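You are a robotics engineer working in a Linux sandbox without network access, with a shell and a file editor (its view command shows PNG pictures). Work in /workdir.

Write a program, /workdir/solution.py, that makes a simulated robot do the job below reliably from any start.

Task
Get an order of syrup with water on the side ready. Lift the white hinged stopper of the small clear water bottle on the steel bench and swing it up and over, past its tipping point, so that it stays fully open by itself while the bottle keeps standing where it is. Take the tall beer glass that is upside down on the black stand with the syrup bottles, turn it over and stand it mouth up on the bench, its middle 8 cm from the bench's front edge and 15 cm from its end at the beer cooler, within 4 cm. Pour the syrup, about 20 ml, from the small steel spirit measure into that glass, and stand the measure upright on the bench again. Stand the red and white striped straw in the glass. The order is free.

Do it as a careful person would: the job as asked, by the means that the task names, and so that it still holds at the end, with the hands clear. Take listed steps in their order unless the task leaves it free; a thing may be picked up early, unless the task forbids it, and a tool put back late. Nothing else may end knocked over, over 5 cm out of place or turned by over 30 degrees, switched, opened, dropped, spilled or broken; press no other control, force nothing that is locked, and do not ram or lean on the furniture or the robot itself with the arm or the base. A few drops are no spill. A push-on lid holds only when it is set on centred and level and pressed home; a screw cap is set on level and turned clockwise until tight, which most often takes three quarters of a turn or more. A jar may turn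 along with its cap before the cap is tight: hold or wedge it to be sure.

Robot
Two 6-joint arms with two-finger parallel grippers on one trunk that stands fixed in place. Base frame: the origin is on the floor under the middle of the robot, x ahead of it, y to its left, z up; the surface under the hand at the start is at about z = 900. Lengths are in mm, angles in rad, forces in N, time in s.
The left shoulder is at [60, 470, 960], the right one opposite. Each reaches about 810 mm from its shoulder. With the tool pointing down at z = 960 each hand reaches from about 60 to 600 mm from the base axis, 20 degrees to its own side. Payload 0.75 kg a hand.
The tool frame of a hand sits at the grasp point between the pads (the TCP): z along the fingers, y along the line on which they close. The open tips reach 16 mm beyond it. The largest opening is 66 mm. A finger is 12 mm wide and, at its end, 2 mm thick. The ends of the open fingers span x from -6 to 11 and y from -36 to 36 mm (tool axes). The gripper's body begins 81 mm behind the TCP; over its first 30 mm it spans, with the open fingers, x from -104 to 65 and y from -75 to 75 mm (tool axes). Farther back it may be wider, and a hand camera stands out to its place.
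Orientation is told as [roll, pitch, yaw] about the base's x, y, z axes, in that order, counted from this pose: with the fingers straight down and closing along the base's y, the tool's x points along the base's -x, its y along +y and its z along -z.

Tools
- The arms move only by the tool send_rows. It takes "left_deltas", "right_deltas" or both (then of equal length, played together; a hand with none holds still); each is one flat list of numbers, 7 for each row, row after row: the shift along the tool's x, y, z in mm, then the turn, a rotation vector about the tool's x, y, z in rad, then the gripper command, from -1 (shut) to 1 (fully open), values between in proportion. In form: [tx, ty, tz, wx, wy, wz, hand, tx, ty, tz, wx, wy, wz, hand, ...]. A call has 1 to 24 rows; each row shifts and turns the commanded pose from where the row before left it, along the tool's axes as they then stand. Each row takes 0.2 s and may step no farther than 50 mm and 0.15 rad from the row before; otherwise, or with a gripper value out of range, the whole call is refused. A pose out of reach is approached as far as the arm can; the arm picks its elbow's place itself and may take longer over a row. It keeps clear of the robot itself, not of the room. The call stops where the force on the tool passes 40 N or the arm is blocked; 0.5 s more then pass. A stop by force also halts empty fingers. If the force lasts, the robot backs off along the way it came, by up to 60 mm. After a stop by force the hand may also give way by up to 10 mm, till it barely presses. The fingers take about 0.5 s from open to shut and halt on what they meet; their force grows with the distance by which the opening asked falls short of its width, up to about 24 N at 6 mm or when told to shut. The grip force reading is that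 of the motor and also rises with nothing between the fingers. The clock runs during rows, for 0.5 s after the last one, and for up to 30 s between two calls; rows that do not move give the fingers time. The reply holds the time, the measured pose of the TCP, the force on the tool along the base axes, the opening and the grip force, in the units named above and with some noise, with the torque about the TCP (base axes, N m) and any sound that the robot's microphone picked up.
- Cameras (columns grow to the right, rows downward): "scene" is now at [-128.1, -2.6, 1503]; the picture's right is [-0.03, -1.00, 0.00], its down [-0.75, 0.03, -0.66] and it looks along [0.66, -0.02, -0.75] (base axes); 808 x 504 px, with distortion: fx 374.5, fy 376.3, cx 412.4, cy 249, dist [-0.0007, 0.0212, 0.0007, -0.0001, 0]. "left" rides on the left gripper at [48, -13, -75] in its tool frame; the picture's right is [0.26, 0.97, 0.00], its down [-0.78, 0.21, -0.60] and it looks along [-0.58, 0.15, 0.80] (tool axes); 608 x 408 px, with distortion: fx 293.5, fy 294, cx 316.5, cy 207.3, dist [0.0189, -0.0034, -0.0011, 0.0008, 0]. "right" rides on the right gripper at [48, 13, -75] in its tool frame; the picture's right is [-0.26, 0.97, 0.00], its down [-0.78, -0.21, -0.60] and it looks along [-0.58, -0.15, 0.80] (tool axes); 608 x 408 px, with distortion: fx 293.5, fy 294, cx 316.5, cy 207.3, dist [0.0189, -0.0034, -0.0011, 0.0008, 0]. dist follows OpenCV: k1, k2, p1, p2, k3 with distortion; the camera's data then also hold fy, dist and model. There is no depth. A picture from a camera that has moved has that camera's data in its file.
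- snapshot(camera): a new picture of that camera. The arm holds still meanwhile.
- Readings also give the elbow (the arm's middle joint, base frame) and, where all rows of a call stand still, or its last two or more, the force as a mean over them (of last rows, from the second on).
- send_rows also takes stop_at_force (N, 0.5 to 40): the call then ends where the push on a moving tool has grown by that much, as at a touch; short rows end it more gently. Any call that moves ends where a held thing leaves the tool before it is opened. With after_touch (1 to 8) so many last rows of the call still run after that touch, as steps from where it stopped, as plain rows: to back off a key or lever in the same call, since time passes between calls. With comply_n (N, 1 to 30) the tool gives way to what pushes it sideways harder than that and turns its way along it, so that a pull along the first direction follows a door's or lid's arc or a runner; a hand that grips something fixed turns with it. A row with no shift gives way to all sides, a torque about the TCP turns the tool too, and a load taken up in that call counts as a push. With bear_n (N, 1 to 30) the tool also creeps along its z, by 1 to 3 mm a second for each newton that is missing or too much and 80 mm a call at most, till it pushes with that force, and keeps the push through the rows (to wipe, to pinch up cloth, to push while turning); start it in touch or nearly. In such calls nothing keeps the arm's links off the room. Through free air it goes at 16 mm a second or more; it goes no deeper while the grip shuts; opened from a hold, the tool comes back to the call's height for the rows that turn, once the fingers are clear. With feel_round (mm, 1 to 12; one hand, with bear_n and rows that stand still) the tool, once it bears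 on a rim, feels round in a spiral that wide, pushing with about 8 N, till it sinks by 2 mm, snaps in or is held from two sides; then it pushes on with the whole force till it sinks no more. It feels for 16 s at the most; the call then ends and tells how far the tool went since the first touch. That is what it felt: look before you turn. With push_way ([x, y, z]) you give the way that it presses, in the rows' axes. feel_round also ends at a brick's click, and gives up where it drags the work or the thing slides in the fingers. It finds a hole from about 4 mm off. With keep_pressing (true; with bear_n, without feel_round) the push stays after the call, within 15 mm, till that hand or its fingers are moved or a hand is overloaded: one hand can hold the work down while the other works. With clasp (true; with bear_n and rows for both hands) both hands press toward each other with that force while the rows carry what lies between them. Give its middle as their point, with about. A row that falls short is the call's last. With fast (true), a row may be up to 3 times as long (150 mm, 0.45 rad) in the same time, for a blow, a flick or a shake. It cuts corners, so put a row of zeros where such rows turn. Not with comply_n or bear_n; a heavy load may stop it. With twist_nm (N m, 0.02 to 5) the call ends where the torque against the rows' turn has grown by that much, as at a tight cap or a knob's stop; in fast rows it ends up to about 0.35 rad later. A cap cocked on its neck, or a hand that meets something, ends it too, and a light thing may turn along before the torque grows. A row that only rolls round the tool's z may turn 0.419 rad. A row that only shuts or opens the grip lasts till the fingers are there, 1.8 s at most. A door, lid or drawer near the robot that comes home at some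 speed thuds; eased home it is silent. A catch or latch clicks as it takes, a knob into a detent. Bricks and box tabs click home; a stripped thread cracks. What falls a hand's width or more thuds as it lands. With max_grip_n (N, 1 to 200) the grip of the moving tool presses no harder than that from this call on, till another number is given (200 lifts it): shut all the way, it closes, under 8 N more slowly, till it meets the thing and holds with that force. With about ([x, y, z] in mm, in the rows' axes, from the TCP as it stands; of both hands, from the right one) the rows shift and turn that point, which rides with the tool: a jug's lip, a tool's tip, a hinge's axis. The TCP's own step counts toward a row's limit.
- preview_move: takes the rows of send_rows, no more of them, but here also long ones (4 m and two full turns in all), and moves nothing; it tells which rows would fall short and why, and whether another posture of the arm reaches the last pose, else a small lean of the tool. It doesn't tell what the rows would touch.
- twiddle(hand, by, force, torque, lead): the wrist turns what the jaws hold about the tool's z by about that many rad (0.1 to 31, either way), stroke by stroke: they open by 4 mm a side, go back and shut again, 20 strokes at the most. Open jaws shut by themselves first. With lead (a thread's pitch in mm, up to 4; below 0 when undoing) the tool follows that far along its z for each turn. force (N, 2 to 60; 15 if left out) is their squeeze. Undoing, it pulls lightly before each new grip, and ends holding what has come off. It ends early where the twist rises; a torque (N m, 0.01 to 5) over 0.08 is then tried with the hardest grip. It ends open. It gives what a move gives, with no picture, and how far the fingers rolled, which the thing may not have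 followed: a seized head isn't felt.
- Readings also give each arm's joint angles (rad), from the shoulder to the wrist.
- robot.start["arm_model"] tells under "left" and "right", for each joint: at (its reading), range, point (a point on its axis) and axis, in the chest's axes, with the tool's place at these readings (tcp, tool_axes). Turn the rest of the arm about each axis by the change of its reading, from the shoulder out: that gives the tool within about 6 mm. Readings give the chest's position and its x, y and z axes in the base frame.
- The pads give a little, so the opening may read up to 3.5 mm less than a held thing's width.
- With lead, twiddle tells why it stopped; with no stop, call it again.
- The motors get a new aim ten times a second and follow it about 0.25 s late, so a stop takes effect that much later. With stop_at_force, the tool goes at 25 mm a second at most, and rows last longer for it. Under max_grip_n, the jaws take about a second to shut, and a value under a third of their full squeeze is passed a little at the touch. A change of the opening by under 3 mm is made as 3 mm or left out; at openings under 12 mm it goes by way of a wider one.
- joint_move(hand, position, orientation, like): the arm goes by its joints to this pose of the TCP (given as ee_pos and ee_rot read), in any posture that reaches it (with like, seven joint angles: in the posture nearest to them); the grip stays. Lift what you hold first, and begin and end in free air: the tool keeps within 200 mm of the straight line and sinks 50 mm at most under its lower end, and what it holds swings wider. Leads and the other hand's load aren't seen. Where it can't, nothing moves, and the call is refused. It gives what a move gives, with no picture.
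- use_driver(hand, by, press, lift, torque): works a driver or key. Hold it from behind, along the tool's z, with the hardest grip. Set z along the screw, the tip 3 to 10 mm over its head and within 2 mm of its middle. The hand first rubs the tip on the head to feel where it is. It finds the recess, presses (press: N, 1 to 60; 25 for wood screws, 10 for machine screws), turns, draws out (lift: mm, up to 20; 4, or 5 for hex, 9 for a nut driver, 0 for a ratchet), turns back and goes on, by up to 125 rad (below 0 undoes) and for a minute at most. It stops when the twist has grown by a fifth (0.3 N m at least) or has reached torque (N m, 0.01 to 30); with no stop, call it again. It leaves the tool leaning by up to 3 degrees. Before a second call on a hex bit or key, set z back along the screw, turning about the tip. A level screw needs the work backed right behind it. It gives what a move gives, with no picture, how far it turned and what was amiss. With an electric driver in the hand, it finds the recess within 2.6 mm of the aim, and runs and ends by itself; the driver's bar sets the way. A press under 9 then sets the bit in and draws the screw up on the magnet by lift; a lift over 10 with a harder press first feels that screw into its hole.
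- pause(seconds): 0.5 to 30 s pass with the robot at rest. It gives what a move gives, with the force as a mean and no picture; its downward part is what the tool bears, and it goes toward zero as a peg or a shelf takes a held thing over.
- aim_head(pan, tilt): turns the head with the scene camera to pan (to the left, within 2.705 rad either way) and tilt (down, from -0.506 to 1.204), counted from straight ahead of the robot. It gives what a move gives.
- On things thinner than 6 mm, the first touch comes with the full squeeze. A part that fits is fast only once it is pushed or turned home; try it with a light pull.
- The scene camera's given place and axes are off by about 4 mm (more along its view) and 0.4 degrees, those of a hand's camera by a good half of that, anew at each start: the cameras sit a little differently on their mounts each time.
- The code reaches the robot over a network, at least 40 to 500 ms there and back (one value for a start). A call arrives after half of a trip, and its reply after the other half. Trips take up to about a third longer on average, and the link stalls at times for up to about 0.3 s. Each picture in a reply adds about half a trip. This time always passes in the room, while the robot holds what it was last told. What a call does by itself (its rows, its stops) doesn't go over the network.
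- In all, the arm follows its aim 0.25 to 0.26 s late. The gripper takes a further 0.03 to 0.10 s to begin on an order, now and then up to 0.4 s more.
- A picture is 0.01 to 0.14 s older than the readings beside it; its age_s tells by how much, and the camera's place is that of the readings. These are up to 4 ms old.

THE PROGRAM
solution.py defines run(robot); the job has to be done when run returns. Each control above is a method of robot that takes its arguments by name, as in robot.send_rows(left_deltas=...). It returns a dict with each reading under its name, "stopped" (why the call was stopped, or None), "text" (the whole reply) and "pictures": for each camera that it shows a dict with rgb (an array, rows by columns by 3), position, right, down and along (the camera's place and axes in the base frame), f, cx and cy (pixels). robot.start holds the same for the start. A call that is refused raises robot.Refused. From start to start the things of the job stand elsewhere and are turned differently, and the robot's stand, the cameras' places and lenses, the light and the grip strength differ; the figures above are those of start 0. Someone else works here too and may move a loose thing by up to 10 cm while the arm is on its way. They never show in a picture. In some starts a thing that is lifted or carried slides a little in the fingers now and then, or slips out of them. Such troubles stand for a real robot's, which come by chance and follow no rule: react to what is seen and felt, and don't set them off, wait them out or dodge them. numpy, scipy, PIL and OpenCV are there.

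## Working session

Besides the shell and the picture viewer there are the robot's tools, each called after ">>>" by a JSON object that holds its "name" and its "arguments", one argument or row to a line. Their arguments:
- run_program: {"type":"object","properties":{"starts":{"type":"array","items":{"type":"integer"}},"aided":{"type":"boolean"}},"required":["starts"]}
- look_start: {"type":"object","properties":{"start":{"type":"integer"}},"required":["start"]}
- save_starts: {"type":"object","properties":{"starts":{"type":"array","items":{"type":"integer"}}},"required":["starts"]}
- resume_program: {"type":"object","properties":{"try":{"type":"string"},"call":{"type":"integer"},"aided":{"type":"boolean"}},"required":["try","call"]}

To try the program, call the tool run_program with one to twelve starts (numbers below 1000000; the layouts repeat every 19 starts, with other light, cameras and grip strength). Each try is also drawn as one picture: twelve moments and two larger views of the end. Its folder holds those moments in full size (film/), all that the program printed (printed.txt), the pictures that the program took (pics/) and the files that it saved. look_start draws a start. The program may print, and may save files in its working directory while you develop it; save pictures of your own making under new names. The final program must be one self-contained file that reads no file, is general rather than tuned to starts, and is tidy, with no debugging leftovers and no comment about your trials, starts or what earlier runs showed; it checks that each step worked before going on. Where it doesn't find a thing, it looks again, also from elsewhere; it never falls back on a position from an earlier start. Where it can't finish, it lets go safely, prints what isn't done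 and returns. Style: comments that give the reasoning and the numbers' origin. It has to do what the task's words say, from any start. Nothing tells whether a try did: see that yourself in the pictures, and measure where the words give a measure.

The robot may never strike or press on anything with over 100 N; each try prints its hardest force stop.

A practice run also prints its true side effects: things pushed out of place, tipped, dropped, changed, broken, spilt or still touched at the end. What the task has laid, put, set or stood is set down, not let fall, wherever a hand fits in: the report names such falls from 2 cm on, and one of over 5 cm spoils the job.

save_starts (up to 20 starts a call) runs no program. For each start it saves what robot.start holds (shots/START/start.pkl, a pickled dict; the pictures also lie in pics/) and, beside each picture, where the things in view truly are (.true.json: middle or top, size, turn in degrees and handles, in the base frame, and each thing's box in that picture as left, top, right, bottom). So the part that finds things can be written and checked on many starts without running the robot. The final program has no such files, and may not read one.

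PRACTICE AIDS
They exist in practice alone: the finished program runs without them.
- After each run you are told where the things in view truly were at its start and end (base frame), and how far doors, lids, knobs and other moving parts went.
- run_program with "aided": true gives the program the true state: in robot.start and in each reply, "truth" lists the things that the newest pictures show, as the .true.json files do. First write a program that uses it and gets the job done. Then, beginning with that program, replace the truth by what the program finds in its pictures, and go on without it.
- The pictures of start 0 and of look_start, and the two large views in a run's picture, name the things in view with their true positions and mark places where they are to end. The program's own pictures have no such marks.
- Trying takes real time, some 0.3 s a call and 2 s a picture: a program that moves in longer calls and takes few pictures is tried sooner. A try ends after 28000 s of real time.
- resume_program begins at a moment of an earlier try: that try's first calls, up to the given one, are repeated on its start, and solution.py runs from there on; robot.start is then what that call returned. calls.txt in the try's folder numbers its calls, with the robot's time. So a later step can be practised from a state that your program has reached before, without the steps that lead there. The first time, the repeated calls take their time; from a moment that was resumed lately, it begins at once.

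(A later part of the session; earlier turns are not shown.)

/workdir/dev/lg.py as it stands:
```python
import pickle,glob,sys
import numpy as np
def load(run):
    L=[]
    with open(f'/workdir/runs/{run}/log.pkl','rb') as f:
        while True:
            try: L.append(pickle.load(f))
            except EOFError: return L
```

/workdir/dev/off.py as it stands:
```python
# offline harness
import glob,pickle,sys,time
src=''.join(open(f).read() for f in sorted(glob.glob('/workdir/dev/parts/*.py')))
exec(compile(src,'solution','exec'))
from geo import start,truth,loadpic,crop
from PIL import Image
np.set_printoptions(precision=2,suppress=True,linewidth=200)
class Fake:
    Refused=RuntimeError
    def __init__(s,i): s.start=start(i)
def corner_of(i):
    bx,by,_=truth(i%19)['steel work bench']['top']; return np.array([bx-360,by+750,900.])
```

```bash
cd /workdir/dev; cat parts/f_job.py parts/g_stopper.py parts/h_glass.py
```

```text
# --- The job -------------------------------------------------------------------------------

# Poses for calibrating, as (place from the bench's corner, yaw, down, roll): they all show the
# bare front of the bench, and between them every joint swings by a radian or so.
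SURVEY = {
    "left": [((-80, -20, 210), -70, 40, -75), ((130, -30, 260), -100, 40, -105), ((100, -110, 200), -100, 40, -15),
             ((0, -150, 220), -50, 75, 60), ((-10, -120, 230), -20, 80, 0), ((-70, -180, 230), -40, 20, 165)],
    "right": [((20, -730, 170), 40, 30, -135), ((130, -560, 260), 100, 20, 105), ((60, -520, 200), 30, 85, 0),
              ((-20, -460, 220), -20, 50, 0), ((-60, -420, 170), 40, 40, -75)],
}
# Where an idle hand waits: off the bench, and out of the scene camera's line of sight.
PARKING = {"left": ((200, 330, 1130), -10, 45, 0), "right": ((280, -440, 1130), 10, 45, 0)}
BOTTLE = ("bottle", "neck", "stopper")
# Scores from which a match counts as a sighting: between what the things score and their look-alikes.
SIGHTED = {"dome": 0.45, "measure": 0.42, "glass": 0.25, "straw": 0.55}


def around(place, reach):
    return place + level_grid(-reach, reach + 1, -reach, reach + 1, 3.0, 0.0).reshape(-1, 3)


def yaw_of(way):
    return np.degrees(np.arctan2(way[1], way[0]))


def back(pose, distance):
    """A pose drawn back along its fingers."""
    return pose[0] - distance * pose[1][:, 2], pose[1]


def raised(pose, height):
    return pose[0] + height * UP, pose[1]


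def pick_best(options, need, what):
    """Of options that begin with their merit, the best without it."""
    merit, *rest = max(options, key=lambda option: option[0], default=(-np.inf,))
    print('   plan', what, 'merit %.1f' % merit)  #D
    if merit < need:
        raise Trouble(f"there is no clear way to {what}")
    return rest


class Job:
    """The arms, the cameras and the room, and where the things were seen last."""

    def __init__(self, robot):
        self.robot = robot
        self.arms = {side: Arm(robot, side) for side in ("left", "right")}
        self.left, self.right = self.arms["left"], self.arms["right"]
        self.eyes = Eyes(robot, self.arms)
        self.corner = self.room = self.hinge = self.swing = self.measure = self.glass = None
        self.opening, self.glass_axis, self.poured = 0.0, -UP, False

    def survey(self):
        self.robot.aim_head(pan=0.1, tilt=0.8)
        views = self.look("scene")
        self.map_room(views, 15)
        self.eyes.calibration = calibration = Calibration(self.arms, views[0], self.corner)
        for side, arm in self.arms.items():
            arm.jump(arm.joints)
            for place, *angles in SURVEY[side]:
                postures = [j for j in arm.postures(self.corner + place, aim(*angles)) if j[4] > 0.3]
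                if postures:
                    self.room.travel(arm, postures[0])
                    views += self.look(side)
                    calibration.add(views[-1])
        self.map_room([calibration.correct(view) for view in views], 0)

    def map_room(self, views, margin):
        self.corner = find_corner(views[0])
        self.room = Room(self.corner, self.arms)
        self.hinge, score = find_hinge(views, self.bench_places(HINGE_HEIGHT))
        self.swing = find_swing(views, self.hinge)
        self.measure, score2 = MEASURE.find(views, self.bench_places())
        self.glass, score3 = GLASS.find(views[:1], self.stand_places(), -UP)
        print('map', self.corner, self.hinge, round(score, 2), self.swing, self.measure, round(score2, 2), self.glass, round(score3, 2))  #D
        self.mark(margin)

    def mark(self, margin=0):
        """Enters the loose things in the room. The bottle's sizes are measured in pictures."""
        self.room.put("bottle", self.hinge, 35 + margin, 165)
        self.room.put("neck", self.hinge, 24 + margin, 266)
        dome = self.hinge + DOME * swung(self.swing, self.opening) @ UP
        self.room.put("stopper", dome, 20, dome[2] - TOP + 20, dome[2] - TOP - 20)
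        self.room.put("measure", self.measure, 21 + margin, MEASURE.height)
        self.room.put("glass", self.glass, 30 + margin, GLASS.height)

    def bench_places(self, height=0.0):
        return self.corner + level_grid(10, 380, -650, -10, 3.0, height).reshape(-1, 3)

    def stand_places(self):
        return self.corner + level_grid(235, 400, 85, 230, 3.0, GLASS.height).reshape(-1, 3)

    def look(self, *cameras):
        return [self.eyes.take(name) for name in cameras]

    def look_at(self, arm, target, distance=190.0):
        """Pictures of a place from the scene camera, and from a hand's, which looks steeply down at it."""
        options, toward = [], yaw_of(target - arm.model_points[1])
        for turned in (0, -20, 20, -40, 40):
            for down, roll in ((70, 0), (35, 180), (50, 0)):
                tool = aim(toward + turned, down, roll)
                # The picture is clear of the fingers 18 degrees off their direction.
                place = target - tool @ (arm.mount_place + distance * unit(np.array([-0.33, 0.0, 1.0])))
                merit, path = self.room.rate(arm, [(place, tool)], arm.gap)
                if path:
                    options.append((merit - 4 * np.abs(path[0] - arm.joints).max() - 10 * (down == 50), path[0]))
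        self.room.travel(arm, *pick_best(options, 0, f"look at {np.round(target)}"))
        return self.look("scene", arm.side)

    def reach(self, arm, place, tool):
        merit, path = self.room.rate(arm, [(place, tool)], arm.gap)
        if merit < 3:
            raise Trouble(f"the {arm.side} arm can't get to {np.round(place)}")
        self.room.travel(arm, path[0])

    def park(self, arm):
        place, *angles = PARKING[arm.side]
        self.reach(arm, np.array(place, float), aim(*angles))


# --- The stopper ---------------------------------------------------------------------------


def pushing_pose(job, angle, slant):
    """The shut right fingers lie across the back of the dome, which is at this opening angle.

    They come along the hinge from the right, or slanted from the front where the reach is short.
    The TCP is 19 behind the dome's axis (13 for the dome, 6 for the finger) and at its height,
    and the tips reach 10 past its middle.
    """
    frame, tool = swung(job.swing, angle), aim(yaw_of(job.swing) - 90 - slant, 0, 180)
    return job.hinge + frame @ (51 * UP - 19 * job.swing - 6 * tool[:, 2]), frame @ tool


def holding_pose(job, slant):
    """The left fingers hold the neck 22 under the hinge, clear of the stopper's first 70 degrees."""
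    tool = aim(yaw_of(job.swing) + 90 + slant, 5)
    return job.hinge - 22 * UP - 3 * tool[:, 2], tool


def open_stopper(job):
    left, right, room = job.left, job.right, job.room
    options = []
    for slant in (25, 15, 35):
        hold = holding_pose(job, slant)
        merit, path = room.rate(left, [back(hold, 80), hold], FULL_GAP, BOTTLE + ("other arm",))
        options.append((merit - abs(slant - 25) / 5, slant, path))
    hold_slant, hold_path = pick_best(options, 8, "hold the bottle")
    options = []
    for slant in (0, 10, 20, 30):
        poses = [pushing_pose(job, angle, slant) for angle in range(-25, 136, 20)]
        merit, path = room.rate(right, [back(poses[0], 70)] + poses + [back(poses[-1], 70)], 0, BOTTLE + ("other arm",))
        if path:  # a nearly straight elbow trails and sags more
            options.append((merit - slant / 5 - 30 * max(0.0, 0.8 - np.min(path, 0)[2]), slant, path))
    slant, push_path = pick_best(options, 8, "push the stopper")
    print('   slants', hold_slant, slant)  #D

    room.travel(left, hold_path[0])
    room.travel(right, push_path[0])
    views = job.look("scene", "right")
    hinge, score = find_hinge(views, around(job.hinge, 120))
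    print('   hinge', hinge - job.hinge, score, [round(dome_scores([v], hinge[None], UP[None])[0], 2) for v in views])  #D
    job.hinge = hinge

    hold = holding_pose(job, hold_slant)
    right.set_gap(0)
    left.go(*back(hold, 50))
    left.go(*hold, speed=40)
    gap = left.set_gap(0, 15, 5)
    print('   neck', gap)  #D
    right.go(*back(pushing_pose(job, -25, slant), 40))
    right.line(*pushing_pose(job, -25, slant), 40)
    right.line(*pushing_pose(job, -10, slant), 25)
    right.sweep([pushing_pose(job, angle, slant) for angle in -10 + 65 * ease(24)], learn=0)
    left.set_gap(FULL_GAP, wait=3)
    left.line(*back(hold, 80), 50)
    right.sweep([pushing_pose(job, angle, slant) for angle in 55 + 74 * ease(24)], learn=0)
    right.line(*pushing_pose(job, 112, slant), 25)
    right.line(*back(pushing_pose(job, 112, slant), 80), 60)
    right.set_gap(FULL_GAP, wait=3)
    views = job.look("scene", "left", "right")
    job.opening, job.hinge, score = find_opening(views, job.hinge, job.swing)
    print('   opening', job.opening, job.hinge - hinge, round(score, 2), [find_opening([v], hinge, job.swing)[::2] for v in views], job.robot.T['swing stopper'])  #D
    job.mark()
    job.park(right)


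# --- The glass -----------------------------------------------------------------------------

GLASS_GOAL = np.array([80.0, -150.0, 0.0])  # from the bench's corner
GLASS_GRIP = 58.0  # from its base: there it is slim and straight, and near its centre of mass
GLASS_GAP = 60.0


def stand_glass(job):
    arm, room = job.left, job.room
    make_room(job)
    tool = aim(50, 35)
    job.reach(arm, job.glass - 38 * UP - 110 * tool[:, 2], tool)
    views = job.look("left")
    base, score = GLASS.find(views, job.stand_places(), -UP)
    print('   first look', base - job.glass, round(score, 2))  #D
    options = []
    for yaw in range(10, 41, 5):
        grasp = base - GLASS_GRIP * UP, aim(yaw, -4)
        merit, path = room.rate(arm, [back(grasp, 90), grasp, raised(grasp, 20), raised(back(grasp, 110), 20)],
                                GLASS_GAP, ("glass",))
        options.append((merit, grasp[1], path))
    tool, path = pick_best(options, 2, "take the glass")
    room.travel(arm, path[0])
    arm.set_gap(GLASS_GAP)
    arm.go(*back((base - GLASS_GRIP * UP, tool), 60), within=1)
    near, score = GLASS.refine(job.look("left")[0], base, -UP)
    print('   second look', near - base, round(score, 2))  #D
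    grasp = near - GLASS_GRIP * UP, tool
    arm.line(*back(grasp, 25), 35)
    arm.line(*grasp, 25)
    print('   at grasp', tool.T @ (arm.pose()[0] - grasp[0]))  #D
    gap = arm.set_gap(0, wait=4)
    place, tool = arm.pose()
    foot, axis = tool.T @ (near - place) * [1, 0, 1], tool.T @ -UP
    arm.load, arm.trail = GLASS.load(foot, axis), []
    del room.posts["glass"]
    arm.line(*raised(grasp, 20), 40)
    arm.line(*raised(back(grasp, 110), 25), 80)
    print('   gap', gap, arm.gap, job.robot.T.get('tall beer glass'))  #D
    job.look("left")  #D
    over = job.corner + [-10, -30, 170]
    room.travel(arm, room.rate(arm, [(over, aim(10, 0))], arm.gap, near=arm.joints)[1][0])
    goal = job.corner + GLASS_GOAL
    tool = upright(aim(0, 0, 180), axis)
    pose = goal - tool @ foot, tool
    job.reach(arm, over, aim(10, 0, 180))
    job.reach(arm, *raised(pose, 45))
    job.look("left")  #D
    print('   held', arm.gap, job.robot.T.get('tall beer glass'))  #D
    arm.touch_down(*pose, 25)
    arm.set_gap(FULL_GAP, wait=3)
    arm.load = NO_LOAD
    arm.line(*back(arm.pose(), 90), 60)
    views = job.look("left", "scene")
    job.glass, score = GLASS.find(views, around(goal, 15))
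    job.glass_axis = UP
    print('   placed', job.glass - goal, round(score, 2), job.robot.T.get('tall beer glass'))  #D
    job.mark()
```

```bash
cd /workdir/dev; cat parts/i_syrup.py parts/j_straw.py; cat logger.py t3.py t2.py build.py
```

```text
# --- The syrup -----------------------------------------------------------------------------

WAIST = 38.0          # the measure is held by its waist, where it can't slide up or down
MEASURE_PITCH = 36.0  # any flatter, and the hand's camera would touch the bench
MEASURE_GAP = 54.0    # the fingers' opening on the way in: 6 a side beyond the measure's rim


def upright(tool, axis):
    """The tool axes nearest to these at which a held thing's axis points up."""
    now = tool @ axis
    return turn(unit(cross(now, UP) + 1e-12) * np.radians(angle_between(now, UP))) @ tool


def measure_grasps(job, foot, yaws=range(-120, 61, 10)):
    """Ways to take the measure and lift it over the glass, as (merit, pose, joints before it)."""
    options, skip = [], ("measure", "bench", "other arm")
    for yaw in yaws:
        grasp = foot + WAIST * UP, aim(yaw, MEASURE_PITCH)
        merit, path = job.room.rate(job.left, [back(grasp, 75), grasp], MEASURE_GAP, skip, load=NO_LOAD)
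        if merit > 0:
            lift = job.room.rate(job.left, [grasp, raised(grasp, 175)], 25, skip, path[-1], load=NO_LOAD)[0]
            options.append((min(merit, lift), grasp, path[0]))
    return options


def take_measure(job):
    """Returns the pose at which it was taken, and its foot and axis in tool axes."""
    arm = job.left
    (_, tool), start = pick_best(measure_grasps(job, job.measure), 8, "take the measure")
    job.room.travel(arm, start)
    views = job.look("scene", "left")
    foot, score = MEASURE.find(views, job.bench_places())
    print('   measure', foot - job.measure, round(score, 2), MEASURE.refine(views[1], foot))  #D
    job.measure = foot
    arm.set_gap(MEASURE_GAP)
    arm.go(*back((foot + WAIST * UP, tool), 50), speed=50)
    near, score = MEASURE.refine(job.look("left")[0], foot)
    print('   measure near', near - foot, round(score, 2))  #D
    grasp = near + WAIST * UP, tool
    arm.go(*grasp, speed=35, within=2)
    gap = arm.set_gap(0, wait=4)
    place, tool = arm.pose()
    foot, axis = tool.T @ (near - place) * [1, 0, 1], tool.T @ UP
    print('   measure gap', gap, tool.T @ (place - grasp[0]), job.robot.T.get('spirit measure'))  #D
    arm.load, arm.trail = MEASURE.load(foot, axis), []
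    arm.line(*raised((place, tool), 25), 40)
    job.look("left")  #D
    return (place, tool), foot, axis


def put_measure(job, pose):
    arm = job.left
    arm.touch_down(*pose, 16)
    arm.set_gap(MEASURE_GAP, wait=3)
    arm.load = NO_LOAD
    arm.line(*back(arm.pose(), 75), 50)
    views = job.look("scene", "left")
    foot, score = MEASURE.find(views, job.bench_places())
    print('   measure put', foot - pose[0], round(score, 2), job.robot.T.get('spirit measure'))  #D
    job.measure = foot
    job.mark()


def make_room(job):
    """Moves the measure if the hand couldn't get at it once the glass stands in its place."""
    arm, room = job.left, job.room
    room.put("glass's place", job.corner + GLASS_GOAL, 32, GLASS.height)
    try:
        merit = max((option[0] for option in measure_grasps(job, job.measure)), default=0)
        print('   measure merit', merit)  #D
        if merit >= 14:
            return
        spots = [job.corner + [x, y, 0] for x, y in ((185, -85), (150, -60), (215, -70), (60, -50))]
        spots = [(max((option[0] for option in measure_grasps(job, spot)), default=0), spot) for spot in spots]
    finally:
        del room.posts["glass's place"]
    spot, = pick_best(spots, 14, "a free place for the measure")
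    taken, foot, axis = take_measure(job)
    options = []
    for yaw in range(-100, 21, 20):
        tool = upright(aim(yaw, MEASURE_PITCH), axis)
        pose = spot - tool @ foot, tool
        merit, _ = room.rate(arm, [arm.pose(), raised(pose, 25), pose, back(pose, 75)], MEASURE_GAP,
                             ("measure", "bench"), arm.joints)
        options.append((merit - angle_between(tool[:, 1], taken[1][:, 1]) / 30, pose))
    pose, = pick_best(options, 5, "put the measure aside")
    arm.line(*raised(pose, 25), 80)
    put_measure(job, pose)


def pouring_poses(job, foot, axis, yaw, side, tilts):
    """The hand's poses at these tilts, for pouring at side degrees from the fingers' direction.

    The lip stays 8 short of the glass's middle, and sinks as soon as the measure's foot and the
    fingers have swung clear of the rim.
    """
    way, level = heading(yaw + side), upright(aim(yaw, MEASURE_PITCH), axis)
    lip = foot + level.T @ (MEASURE.height * UP + MEASURE.radii[-1] * way)
    poses = []
    for tilt in tilts:
        tool = turn(cross(UP, way) * np.radians(tilt)) @ level
        height = GLASS.height + np.interp(tilt, [0, 15, 30, 45, 65], [104, 102, 66, 38, 20])
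        poses.append((job.glass + height * UP - 8 * way - tool @ lip, tool))
    return poses


def pour_syrup(job):
    arm, room = job.left, job.room
    views = job.look_at(arm, job.glass + 120 * UP)
    print('   glass', GLASS.find(views, around(job.glass, 15)), GLASS.find(views, job.bench_places()), job.glass)  #D
    job.look_at(arm, job.measure + 70 * UP, 170)  #D
    taken, foot, axis = take_measure(job)
    _save(job)  #D
    lifted, options = raised(taken, 175), []
    for yaw, side in ((-10, 45), (-30, 45), (-50, 45), (10, 45), (-50, -45), (-70, -45), (-90, -45)):
        poses = pouring_poses(job, foot, axis, yaw, side, range(0, 121, 15))
        merit, path = room.rate(arm, [arm.pose(), lifted] + poses, arm.gap, ("measure", "bench"), arm.joints, load=NO_LOAD)
        options.append((merit - angle_between(poses[0][1][:, 1], taken[1][:, 1]) / 40, yaw, side))
    yaw, side = pick_best(options, 3, "pour")
    print('   pour', yaw, side)  #D
    over = pouring_poses(job, foot, axis, yaw, side, [0])[0]
    arm.line(*lifted, 70)
    arm.go(*over, speed=80, within=2)
    job.look("scene", "left")  #D
    for a, b, n in ((0, 30, 12), (30, 50, 8), (50, 70, 8), (70, 115, 14)):  #D
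        poses = pouring_poses(job, foot, axis, yaw, side, a + (b - a) * ease(n))  #D
        arm.sweep(poses)  #D
        job.look("scene", "left")  #D
        print('   tilt', b, arm.pose()[0] - poses[-1][0], job.robot.T.get('spirit measure'))  #D
    arm.rest(3)
    arm.sweep(pouring_poses(job, foot, axis, yaw, side, 115 - 115 * ease(30)))
    job.poured = True
    arm.line(*lifted, 100)
    arm.line(*raised(taken, 25), 80)
    put_measure(job, taken)
    job.look_at(arm, job.measure + 70 * UP, 170)  #D
    views = job.look_at(arm, job.glass + 120 * UP)
    print('   glass', GLASS.find(views, around(job.glass, 15)), GLASS.find(views, job.bench_places()), job.glass)  #D
    job.park(arm)


# --- The straw -----------------------------------------------------------------------------

STRAW_GRIP = 20.0  # from its end; in the glass it will stand out by 50
STRAW_GAP = 30.0
GLASS_FLOOR = 12.0


def straw_grasp(middle, way, lean):
    """The pose with the fingertips on the bench, astride the straw, whose long part points along way."""
    tool = aim(yaw_of(way), 90 - lean)
    spot = middle - (STRAW_LENGTH / 2 - STRAW_GRIP) * way
    lowest = [10 if lean > 0 else -4 if lean < 0 else 3, 0, 16]  # that corner of the fingertips
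    return np.r_[spot[:2], TOP] - tool @ lowest, tool


def inserting_poses(job, end, way, yaw, depths):
    """The hand's poses for the straw's end at these depths under the rim; end and way are in tool axes.

    The straw passes through the middle of the mouth. It enters at a slant, which spares the arm
    60 of its reach, and straightens so that its end stays within 9 of the glass's axis.
    """
    poses = []
    for depth in depths:
        slant = min(np.radians(20), np.arctan2(9, depth))
        tool = aim(yaw, np.degrees(np.arctan2(way[2], -way[0]) - slant), 180)
        tip = job.glass + (GLASS.height - depth) * UP + max(depth, 0) * np.tan(slant) * heading(yaw)
        poses.append((tip - tool @ end, tool))
    return poses


def insertion(job, arm, end, way, gap):
    """The best heading for putting the straw in, as (merit, yaw, joints over the glass)."""
    options = [(-np.inf, None, None)]
    toward = yaw_of(job.glass - arm.model_points[1])
    for yaw in toward + np.array([-25, -15, -35, 15, 25, 35]):
        poses = inserting_poses(job, end, way, yaw, [-25, 0, 25, 60, 100, GLASS.height - GLASS_FLOOR])
        merit, path = job.room.rate(arm, poses + [back(poses[-1], 60)], gap, ("other arm",), load=NO_LOAD)
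        if path:  # a nearly straight elbow trails and sags more
            options.append((merit - 30 * max(0.0, 0.9 - np.min(path, 0)[2]), yaw, path[0]))
    return max(options, key=lambda option: option[0])


def held_straw(arm, views, end, way):
    """The far end and the direction of the straw in tool axes, as the pictures show them."""
    tcp, tool = arm.pose()
    pivot = end - (end[0] - 3) / way[0] * way  # where it passes between the fingertips
    length = np.linalg.norm(end - pivot)

    def place(values):
        ways = np.array([turn(np.radians([0, lean, aside])) @ way for _, lean, aside in values])
        return tcp + (pivot + (length + values[:, :1] - STRAW_LENGTH / 2) * ways) @ tool.T, ways @ tool.T

    starts = [(slide, lean, aside) for slide in (-20, 0, 10) for lean in range(-40, 41, 2) for aside in (-2, 0, 2)]
    middle, way, score = fit_straw(views, place, starts, [5, 1, 1])
    return tool.T @ (middle + STRAW_LENGTH / 2 * way - tcp), tool.T @ way, score


def find_standing_straw(views, glass):
    """The middle and direction of a straw that stands in the glass, and the match's score."""
    def place(values):
        feet, tops = (v / np.maximum(1, np.linalg.norm(v, axis=1, keepdims=True) / reach)
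                      for v, reach in ((values[:, :2], 21), (values[:, 2:], 26)))
        ways = unit(np.c_[tops - feet, np.full(len(values), GLASS.height - GLASS_FLOOR)])
        return glass + np.c_[feet, np.full(len(values), GLASS_FLOOR)] + STRAW_LENGTH / 2 * ways, ways

    feet = [(0, 0)] + [radius * heading(yaw)[:2] for radius in (10, 19) for yaw in range(0, 360, 30)]
    return fit_straw(views, place, [(*foot, *23 * heading(yaw)[:2]) for foot in feet for yaw in range(0, 360, 10)], [3] * 4)


def stand_straw(job):
    room = job.room
    middle, way, score = find_lying_straw(job.look("scene"), job.corner)
    print('   straw', middle, way, round(score, 2), job.robot.T.get('paper straw'))  #D
    options = []
    for arm in (job.right, job.left):
        for lean in (0, 15, -15):
            place, tool = straw_grasp(middle, way, lean)
            later = insertion(job, arm, tool.T @ (middle + STRAW_LENGTH / 2 * way - place), tool.T @ way, STRAW_GAP)[0]
            for sign in (1, -1):
                grasp = straw_grasp(middle, sign * way, lean)
                merit, path = room.rate(arm, [raised(grasp, 60), grasp], STRAW_GAP, ("bench", "other arm"))
                options.append((min(merit, later + 8) - abs(lean) / 5, arm, sign * way, lean, path))
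    arm, long_way, lean, path = pick_best(options, 0, "take the straw")
    print('   straw plan', arm.side, long_way, lean)  #D
    room.travel(arm, path[0])
    views = job.look("scene", arm.side)
    now, way, score = find_lying_straw(views, job.corner)
    print('   straw again', now - middle, way, round(score, 2), find_lying_straw(views[1:], job.corner))  #D
    middle, way = now, way * np.sign(way @ long_way)
    arm.set_gap(STRAW_GAP)
    arm.touch_down(*straw_grasp(middle, way, lean), 8)
    job.look(arm.side)  #D
    gap = arm.set_gap(0, 8, 5)
    place, tool = arm.pose()
    end, way = tool.T @ (middle + STRAW_LENGTH / 2 * way - place) * [1, 0, 1], unit(tool.T @ way * [1, 0, 1])
    arm.load = np.array([[*(end - along * way), STRAW_RADIUS] for along in np.linspace(0, STRAW_LENGTH, 14)])
    arm.trail = []
    arm.line(*raised((place, tool), 60), 60)
    print('   straw gap', gap, arm.gap, end, way, held_straw(arm, job.look("scene", arm.side), end, way), job.robot.T.get('paper straw'))  #D
    _save(job)  #D
    yaw, start = pick_best([insertion(job, arm, end, way, STRAW_GAP)], 0, "put the straw in")
    room.travel(arm, start)
    end, way, score = held_straw(arm, job.look("scene", arm.side), end, way)
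    print('   straw held', yaw, end, way, round(score, 2), job.robot.T.get('paper straw'))  #D
    arm.go(*inserting_poses(job, end, way, yaw, [-20])[0], speed=40, within=2)
    job.look("scene", arm.side)  #D
    arm.sweep(inserting_poses(job, end, way, yaw, -20 + (GLASS.height - GLASS_FLOOR + 20 - 5) * ease(28)))
    job.look("scene", arm.side)  #D
    print('   straw in', job.robot.T.get('paper straw'))  #D
    arm.set_gap(STRAW_GAP, wait=4)
    arm.load = NO_LOAD
    arm.line(*back(arm.pose(), 60), 50)
    views = job.look("scene", arm.side)
    print('   straw stands', find_standing_straw(views, job.glass), job.robot.T.get('paper straw'))  #D
    room.put("straw", job.glass, 45, 215)
    job.park(arm)
    print('   straw stands', find_standing_straw(job.look("scene"), job.glass))  #D
# ---- development only: logs every call, saves and loads states ----
import pickle as _pk, time, sys
np.set_printoptions(precision=2, suppress=True, linewidth=200)
class _Log:
    def __init__(s, robot, calls=0):
        s._r = robot; s.Refused = robot.Refused; s.start = robot.start; s.tag = ''; s.calls = calls; s.T = {}; s.last = None
        s._add('start', {}, robot.start)
    def _add(s, name, kw, r):
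        e = dict(name=name, kw=kw, tag=s.tag, r={k: v for k, v in r.items() if k != 'text' or name in ('preview_move',) or r.get('stopped')})
        if 'pictures' in r:
            e['r']['pictures'] = {c: {k: v for k, v in p.items() if k != 'rgb'} for c, p in r['pictures'].items()}
        for t in r.get('truth', []): s.T[t['name']] = t
        if 'left_force' in r: s.last = r
        with open('log.pkl', 'ab') as f: _pk.dump(e, f)
    def __getattr__(s, name):
        def call(**kw):
            r = getattr(s._r, name)(**kw); s.calls += 1; s._add(name, kw, r); return r
        return call
class _P(_pk.Pickler):
    def persistent_id(s, o):
        if isinstance(o, type) and globals().get(o.__name__) is o and o.__module__ == __name__: return o.__name__
        if isinstance(o, _Log): return 'robot'
def _save(job):
    with open('state_%d.pkl' % job.robot.calls, 'wb') as f: _P(f).dump((job, job.robot.T))
    print('saved at call', job.robot.calls)
def _load(robot, path):
    class U(_pk.Unpickler):
        def persistent_load(s, name): return robot if name == 'robot' else globals()[name]
    job, T = U(open(path, 'rb')).load(); robot.T = {**T, **robot.T}
    return job
def run(robot):
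    robot = _Log(robot)
    job = Job(robot); job.survey(); _save(job)
    robot.tag = 'stopper'; open_stopper(job); _save(job)
    robot.tag = 'glass'; stand_glass(job); _save(job)
    robot.tag = 'syrup'; pour_syrup(job); _save(job)
    robot.tag = 'straw'; stand_straw(job); _save(job)
def st(robot, arm):
    t = robot.T['swing stopper']; r = robot.last
    return f"now {t['now']} pivot {t['pivot']} axis {t['axis']} FR {np.array(r['right_force'])} FL {np.array(r['left_force'])} gap {r['right_finger_gap']} {r['left_finger_gap']}"
def run(robot):
    robot = _Log(robot, 47); job = _load(robot, '/workdir/runs/014_start0/state_47.pkl')
    R, L = job.right, job.left; robot.tag = 'look'
    P = np.array([451., -71.0, 1109])
    def pose(a):
        Q = turn(-EY * np.radians(a))
        tool = Q @ aim(90, 0, 180)
        return P + Q @ np.array([19, -6, 51.]), tool
    R.line(R.pose()[0] + [0, -50, 10]); R.set_gap(0)
    p, t = pose(-25); R.line(p + [0, -40, 0], t); R.line(p, t, 40)
    for a in (-15, -8, 0, 8, 16, 24, 40, 55):
        p, t = pose(a); R.line(p, t, 25, 0.4, learn=1.0 if a < 0 else 0.0)
        if a in (0, 55): job.eyes.take('right')
        print(a, R.pose()[0] - p, st(robot, R))
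    L.set_gap(66, 200, 3); print(st(robot, R))
    L.line(L.pose()[0] - 70 * L.pose()[1][:, 2], speed=50); print(st(robot, R)); _save(job)
    for a in (65, 75, 85, 95, 105, 115, 122, 129):
        p, t = pose(a); R.line(p, t, 25, 0.4, learn=0.5 if a < 110 else 0.0)
        if a in (85, 129): job.eyes.take('right')
        print(a, R.pose()[0] - p, st(robot, R))
        if robot.T['swing stopper']['now'] > 124.5 and a < 110: break
    p, t = pose(a - 15); R.line(p, t, 25, 0.4); print(st(robot, R))
    R.line(R.pose()[0] + [0, -70, 0], speed=50); job.eyes.take('right'); job.eyes.take('scene'); print(st(robot, R))
# usage: build.py [--final] [dev-tail.py ...]  -> writes /workdir/solution.py
import glob,sys
args=sys.argv[1:]
src=''.join(open(f).read() for f in sorted(glob.glob('/workdir/dev/parts/*.py')))
if '--final' in args:
    args.remove('--final'); src=''.join(l for l in src.splitlines(True) if not l.rstrip().endswith('#D'))
for f in args: src+='\n\n'+open(f).read()
open('/workdir/solution.py','w').write(src)
compile(src,'solution','exec'); print(len(src.splitlines()),'lines')
```

```bash
cd /workdir/dev; cat runs 2>/dev/null; ls /workdir/runs/017_start0/pics | grep png | tr '\n' ' '; echo; cat /workdir/runs/017_start0/printed.txt | tail -40; cat mont.py; cat ov.py; cat cache.py
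```

```text
000_left.png 000_right.png 000_scene.png 002_scene.png 006_left.png 009_left.png 012_left.png 015_left.png 018_left.png 022_left.png 028_right.png 032_right.png 035_right.png 038_right.png 042_right.png 052_scene.png 053_right.png 077_scene.png 078_left.png 079_right.png 086_scene.png 087_left.png 091_left.png 099_left.png 111_scene.png 112_left.png 114_left.png 123_left.png 130_left.png 136_left.png 147_left.png 148_scene.png 150_scene.png 151_left.png 
   measure near [-1.68  1.21  2.01] 0.49
   measure gap 24.6 [2.72 1.66 1.21] {'name': 'spirit measure', 'centre': [501.0, 24.0, 944.0], 'size': [44.0, 42.0, 88.0], 'yaw': -47.0, 'tilt': 1, 'foot_top_z': [900.0, 988.0]}
   plan put the measure aside merit 12.4
   touch 4.0 12.02 [ 2.73 -0.21  8.02] [-1.3, -0.9, 15.7]
   measure put [ 195.02 -259.94  -35.09] 0.21 {'name': 'spirit measure', 'centre': [471.0, 166.0, 920.0], 'size': [44.0, 42.0, 88.0], 'yaw': -86.0, 'tilt': 89, 'foot_top_z': [889.0, 951.0]}
      travel left 1 need 30
   first look [-1.5 -3.3  0. ] 0.59
   plan take the glass merit 8.4
      travel left 3 need 30
   second look [4.62 5.68 3.11] 0.57
   at grasp [-0.16 -7.07 -3.79]
   gap 46.4 46.4 {'name': 'tall beer glass', 'centre': [437.0, 370.0, 1000.0], 'size': [59.0, 59.0, 158.0], 'yaw': 75.0, 'tilt': 179, 'foot_top_z': [921.0, 1080.0]}
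      travel left 1 need 28
      travel left 1 need 30
      travel left 1 need 15
   held 46.4 {'name': 'tall beer glass', 'centre': [345.0, 91.0, 1023.0], 'size': [59.0, 59.0, 158.0], 'yaw': -52.0, 'tilt': 0, 'foot_top_z': [944.0, 1102.0]}
   touch 4.0 4.53 [-0.3  -1.29  0.53] [1.4, 1.2, 6.8]
   placed [ 3.8 -1.9  0. ] 0.29 {'name': 'tall beer glass', 'centre': [341.0, 86.0, 979.0], 'size': [59.0, 59.0, 158.0], 'yaw': -54.0, 'tilt': 0, 'foot_top_z': [900.0, 1058.0]}
saved at call 121
   plan look at [ 346.   84. 1020.] merit 26.4
      travel left 1 need 17
   glass (array([341.7,  83.7, 900. ]), np.float64(0.46726960503927784)) (array([341.8,  83.6, 900. ]), np.float64(0.46646862485991214)) [345.8  84.1 900. ]
   plan look at [ 641. -109.  970.] merit -inf
Traceback (most recent call last):
  File "solution.py", line 1527, in run
    robot.tag = 'syrup'; pour_syrup(job); _save(job)
                         ~~~~~~~~~~^^^^^
  File "solution.py", line 1340, in pour_syrup
    job.look_at(arm, job.measure + 70 * UP, 170)  #D
    ~~~~~~~~~~~^^^^^^^^^^^^^^^^^^^^^^^^^^^^^^^^^
  File "solution.py", line 1089, in look_at
    self.room.travel(arm, *pick_best(options, 0, f"look at {np.round(target)}"))
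                           ~~~~~~~~~^^^^^^^^^^^^^^^^^^^^^^^^^^^^^^^^^^^^^^^^^^^
  File "solution.py", line 1020, in pick_best
    raise Trouble(f"there is no clear way to {what}")
<run_path>.Trouble: there is no clear way to look at [ 641. -109.  970.]
import sys,glob,os
from PIL import Image, ImageDraw
import numpy as np
def mont(files,out,cols=3,w=608,gamma=0.7):
    ims=[]
    for f in files:
        im=Image.open(f).convert('RGB'); im=im.resize((w,int(im.size[1]*w/im.size[0])),Image.LANCZOS)
        im=Image.fromarray((255*(np.array(im)/255.)**gamma).astype(np.uint8)); ImageDraw.Draw(im).text((4,4),os.path.basename(f),fill=(255,255,0)); ims.append(im)
    h=max(i.size[1] for i in ims); W=Image.new('RGB',(cols*w,h*((len(ims)+cols-1)//cols)))
    for n,im in enumerate(ims): W.paste(im,((n%cols)*w,(n//cols)*h))
    W.save(out)
if __name__=='__main__':
    run,pat=sys.argv[1:3]; cols=int(sys.argv[3]) if len(sys.argv)>3 else 3; w=int(sys.argv[4]) if len(sys.argv)>4 else 608
    fs=[]
    for p in pat.split(','): fs+=sorted(glob.glob(f'/workdir/runs/{run}*/pics/{p}.png'))
    print([os.path.basename(f) for f in fs]); mont(fs,'/workdir/pics/a.png',cols,w)
from cache import *
def overlay(v,shape,foot,axis,box=None,s=2,gamma=0.8,stretch=False):
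    pts,tan,shown=shape.outline(foot[None],axis,v.place,3.0)
    uv=v.pixels(pts[0][shown[0]])
    if box is None:
        lo=np.clip(uv.min(0)-25,0,None).astype(int); hi=np.minimum(uv.max(0)+25,v.grey.shape[::-1]).astype(int); box=(*lo,*hi)
    x0,y0,x1,y1=box
    im=cv2.resize(v.rgb[y0:y1,x0:x1],None,fx=s,fy=s,interpolation=cv2.INTER_CUBIC).astype(float)
    if stretch:
        lo,hi=np.percentile(im,[5,97]); im=np.clip((im-lo)/(hi-lo),0,1)*255
    im=(255*(im/255.)**gamma).astype(np.uint8)
    for u in uv: cv2.circle(im,tuple(np.rint((u-[x0,y0]+.5)*s-.5).astype(int).tolist()),1,(0,255,0),-1)
    cv2.putText(im,getattr(v,'file',''),(4,12),0,.4,(255,255,0),1)
    return im
def side(ims,out='/workdir/pics/a.png',maxw=1900):
    rows=[[]]; w=0
    for im in ims:
        if w+im.shape[1]>maxw and rows[-1]: rows.append([]); w=0
        rows[-1].append(im); w+=im.shape[1]
    H=sum(max(i.shape[0] for i in r) for r in rows); W=max(sum(i.shape[1] for i in r) for r in rows)
    o=np.zeros((H,W,3),np.uint8); y=0
    for r in rows:
        x=0
        for i in r: o[y:y+i.shape[0],x:x+i.shape[1]]=i; x+=i.shape[1]
        y+=max(i.shape[0] for i in r)
    Image.fromarray(o).save(out)
def byfile(R,n): return [v for v in R.views if v.file.startswith(n)][0]
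# caches replays: views with calibrated cameras
from rp import *
import rp
class _P(pickle.Pickler):
    def persistent_id(s,o):
        if isinstance(o,Rob): return 'rob'
        if isinstance(o,type) and o.__name__ in ('View','Arm','Calibration','Eyes','Room','Replay') : return o.__name__
class _U(pickle.Unpickler):
    def persistent_load(s,n): return Rob() if n=='rob' else globals()[n]
def replay(run,**kw):
    f=f'/tmp/rp_{run}.pkl'
    if os.path.exists(f): return _U(open(f,'rb')).load()
    R=Replay(run,**kw); _P(open(f,'wb')).dump(R); return R
```

```bash
cd /workdir/dev; python3 mont.py 017_start0 '087_left,091_left,099_left,111_scene,112_left' 3 608; head -30 /workdir/runs/017_start0/printed.txt | tail -12; grep -n "" /workdir/runs/017_start0/calls.txt | sed -n 84,115p | cut -c1-200; cat rp.py
```

```text
['087_left.png', '091_left.png', '099_left.png', '111_scene.png', '112_left.png']
      travel right 1 need 30
      match right 125 135 316
      travel right 1 need 30
      match right 205 228 382
      travel right 1 need 30
      match right 65 67 135
map [262. 236. 900.] [ 450.9  -72.7 1109. ] 0.52 [-1.   -0.07  0.  ] [502.6  19.9 900. ] 0.45 [ 541.2  398.2 1058. ] 0.63
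saved at call 30
   plan hold the bottle merit 28.0
   plan push the stopper merit 30.0
   slants 15 0
      travel left 1 need 30
84:84 220.2 s send_rows
85:85 221.6 s send_rows
86:86 223.3 s send_rows
87:87 226.7 s send_rows
88:88 227.2 s snapshot
89:89 227.8 s snapshot
90:90 232.8 s send_rows
91:91 233.2 s snapshot
92:92 235.6 s send_rows
93:93 239.9 s send_rows
94:94 241.7 s send_rows
95:95 243.0 s send_rows
96:96 244.7 s send_rows
97:97 246.1 s send_rows
98:98 247.5 s send_rows
99:99 247.9 s snapshot
100:100 250.9 s send_rows
101:101 253.5 s send_rows
102:102 255.4 s send_rows
103:103 257.3 s send_rows
104:104 260.4 s send_rows
105:105 260.9 s snapshot
106:106 266.1 s send_rows
107:107 272.0 s send_rows
108:108 275.2 s send_rows
109:109 278.0 s send_rows
110:110 278.4 s snapshot
111:111 280.6 s send_rows
112:112 282.1 s send_rows
113:113 283.4 s send_rows
114:114 284.8 s send_rows
115:115 286.4 s send_rows
# offline replay of a logged run: rebuilds arms, eyes, views
from off import *
import lg, os
class Rob:
    Refused=RuntimeError
class Replay:
    def __init__(s,run,calibrate=True,base=None):
        s.run=os.path.basename(sorted(glob.glob(f'/workdir/runs/{run}*'))[-1]); s.L=L=lg.load(s.run)
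        files=sorted(glob.glob(f'/workdir/runs/{s.run}/pics/*.png'))
        s.files=files
        rob=Rob(); rob.start=dict(L[0]['r'])
        if base is None:
            for c in rob.start['pictures']: rob.start['pictures'][c]['rgb']=np.array(Image.open(f'/workdir/runs/{s.run}/pics/000_{c}.png').convert('RGB'))
            s.arms={k:Arm(rob,k) for k in('left','right')}; s.eyes=Eyes(rob,s.arms)
        else:
            s.arms=base.arms; s.eyes=base.eyes; s.eyes.robot=rob
        shots=[f for f in files if not os.path.basename(f).startswith('000')]
        n=sum(e['name']=='snapshot' for e in L); shots=shots[len(shots)-n:]
        s.views=[]; k=0; s.truth={}
        for e in L:
            r=e['r']
            if 'left_joint angles' in r:
                for a in s.arms.values():
                    old=a.reading; a.read(r); a.wrench=np.r_[r[a.side+'_force'],r[a.side+'_torque']]
                    a.dirn=np.where(np.abs(a.reading-old)>0.005,np.sign(a.reading-old),getattr(a,'dirn',np.zeros(6)))
            for t in r.get('truth',[]): s.truth[t['name']]=t
            if e['name']=='snapshot':
                c=e['kw']['camera']; p=dict(r['pictures'][c]); p['rgb']=np.array(Image.open(shots[k]).convert('RGB'))
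                rob.snapshot=lambda camera,p=p:{'pictures':{camera:p}}
                v=s.eyes.take(c); v.file=os.path.basename(shots[k]); v.tag=e['tag']; v.wrench=getattr(s.arms.get(c),'wrench',None); v.dirn=getattr(s.arms.get(c),'dirn',None); v.truth=dict(s.truth); v.gap=s.arms[c].gap if c!='scene' else None; k+=1; s.views.append(v)
                if calibrate and c=='scene' and s.eyes.calibration is None:
                    s.eyes.calibration=Calibration(s.arms,v,find_corner(v))
                elif calibrate and c!='scene' and s.eyes.calibration and e['tag'] in('','cal'): s.eyes.calibration.add(v)
        s.cal=s.eyes.calibration
        if s.cal:
            for v in s.views: s.cal.correct(v)
def report(cal):
    for view,rays,sr,w in cal.matches:
        cal.correct(view); t=at_height(cal.scene.place,sr@cal.scene.axes.T,TOP)
        m=cal._misses(view.place,view.axes,rays,t,w)
        fit=least_squares(lambda v:cal._misses(view.place+v[3:],turn(v[:3])@view.axes,rays,t,w).ravel(),np.zeros(6),x_scale=[.01]*3+[3]*3)
        print(getattr(view,'file',''),len(rays),'rms %.2f free %.2f'%(np.sqrt((m**2).mean()),np.sqrt((fit.fun**2).mean())),'dpos',fit.x[3:],'drot',np.degrees(fit.x[:3]),view.joints)
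def show(cal):
    v=cal.values*np.r_[1,1,1,57.3,57.3,57.3,np.tile([57.3]*6+[1]*3+[57.3]*6+[1]*3+[57.3]*3,2)]; print(v[:6]); print(v[6:27]); print(v[27:])
if __name__=='__main__':
    R=Replay(sys.argv[1]); report(R.cal); show(R.cal)
```

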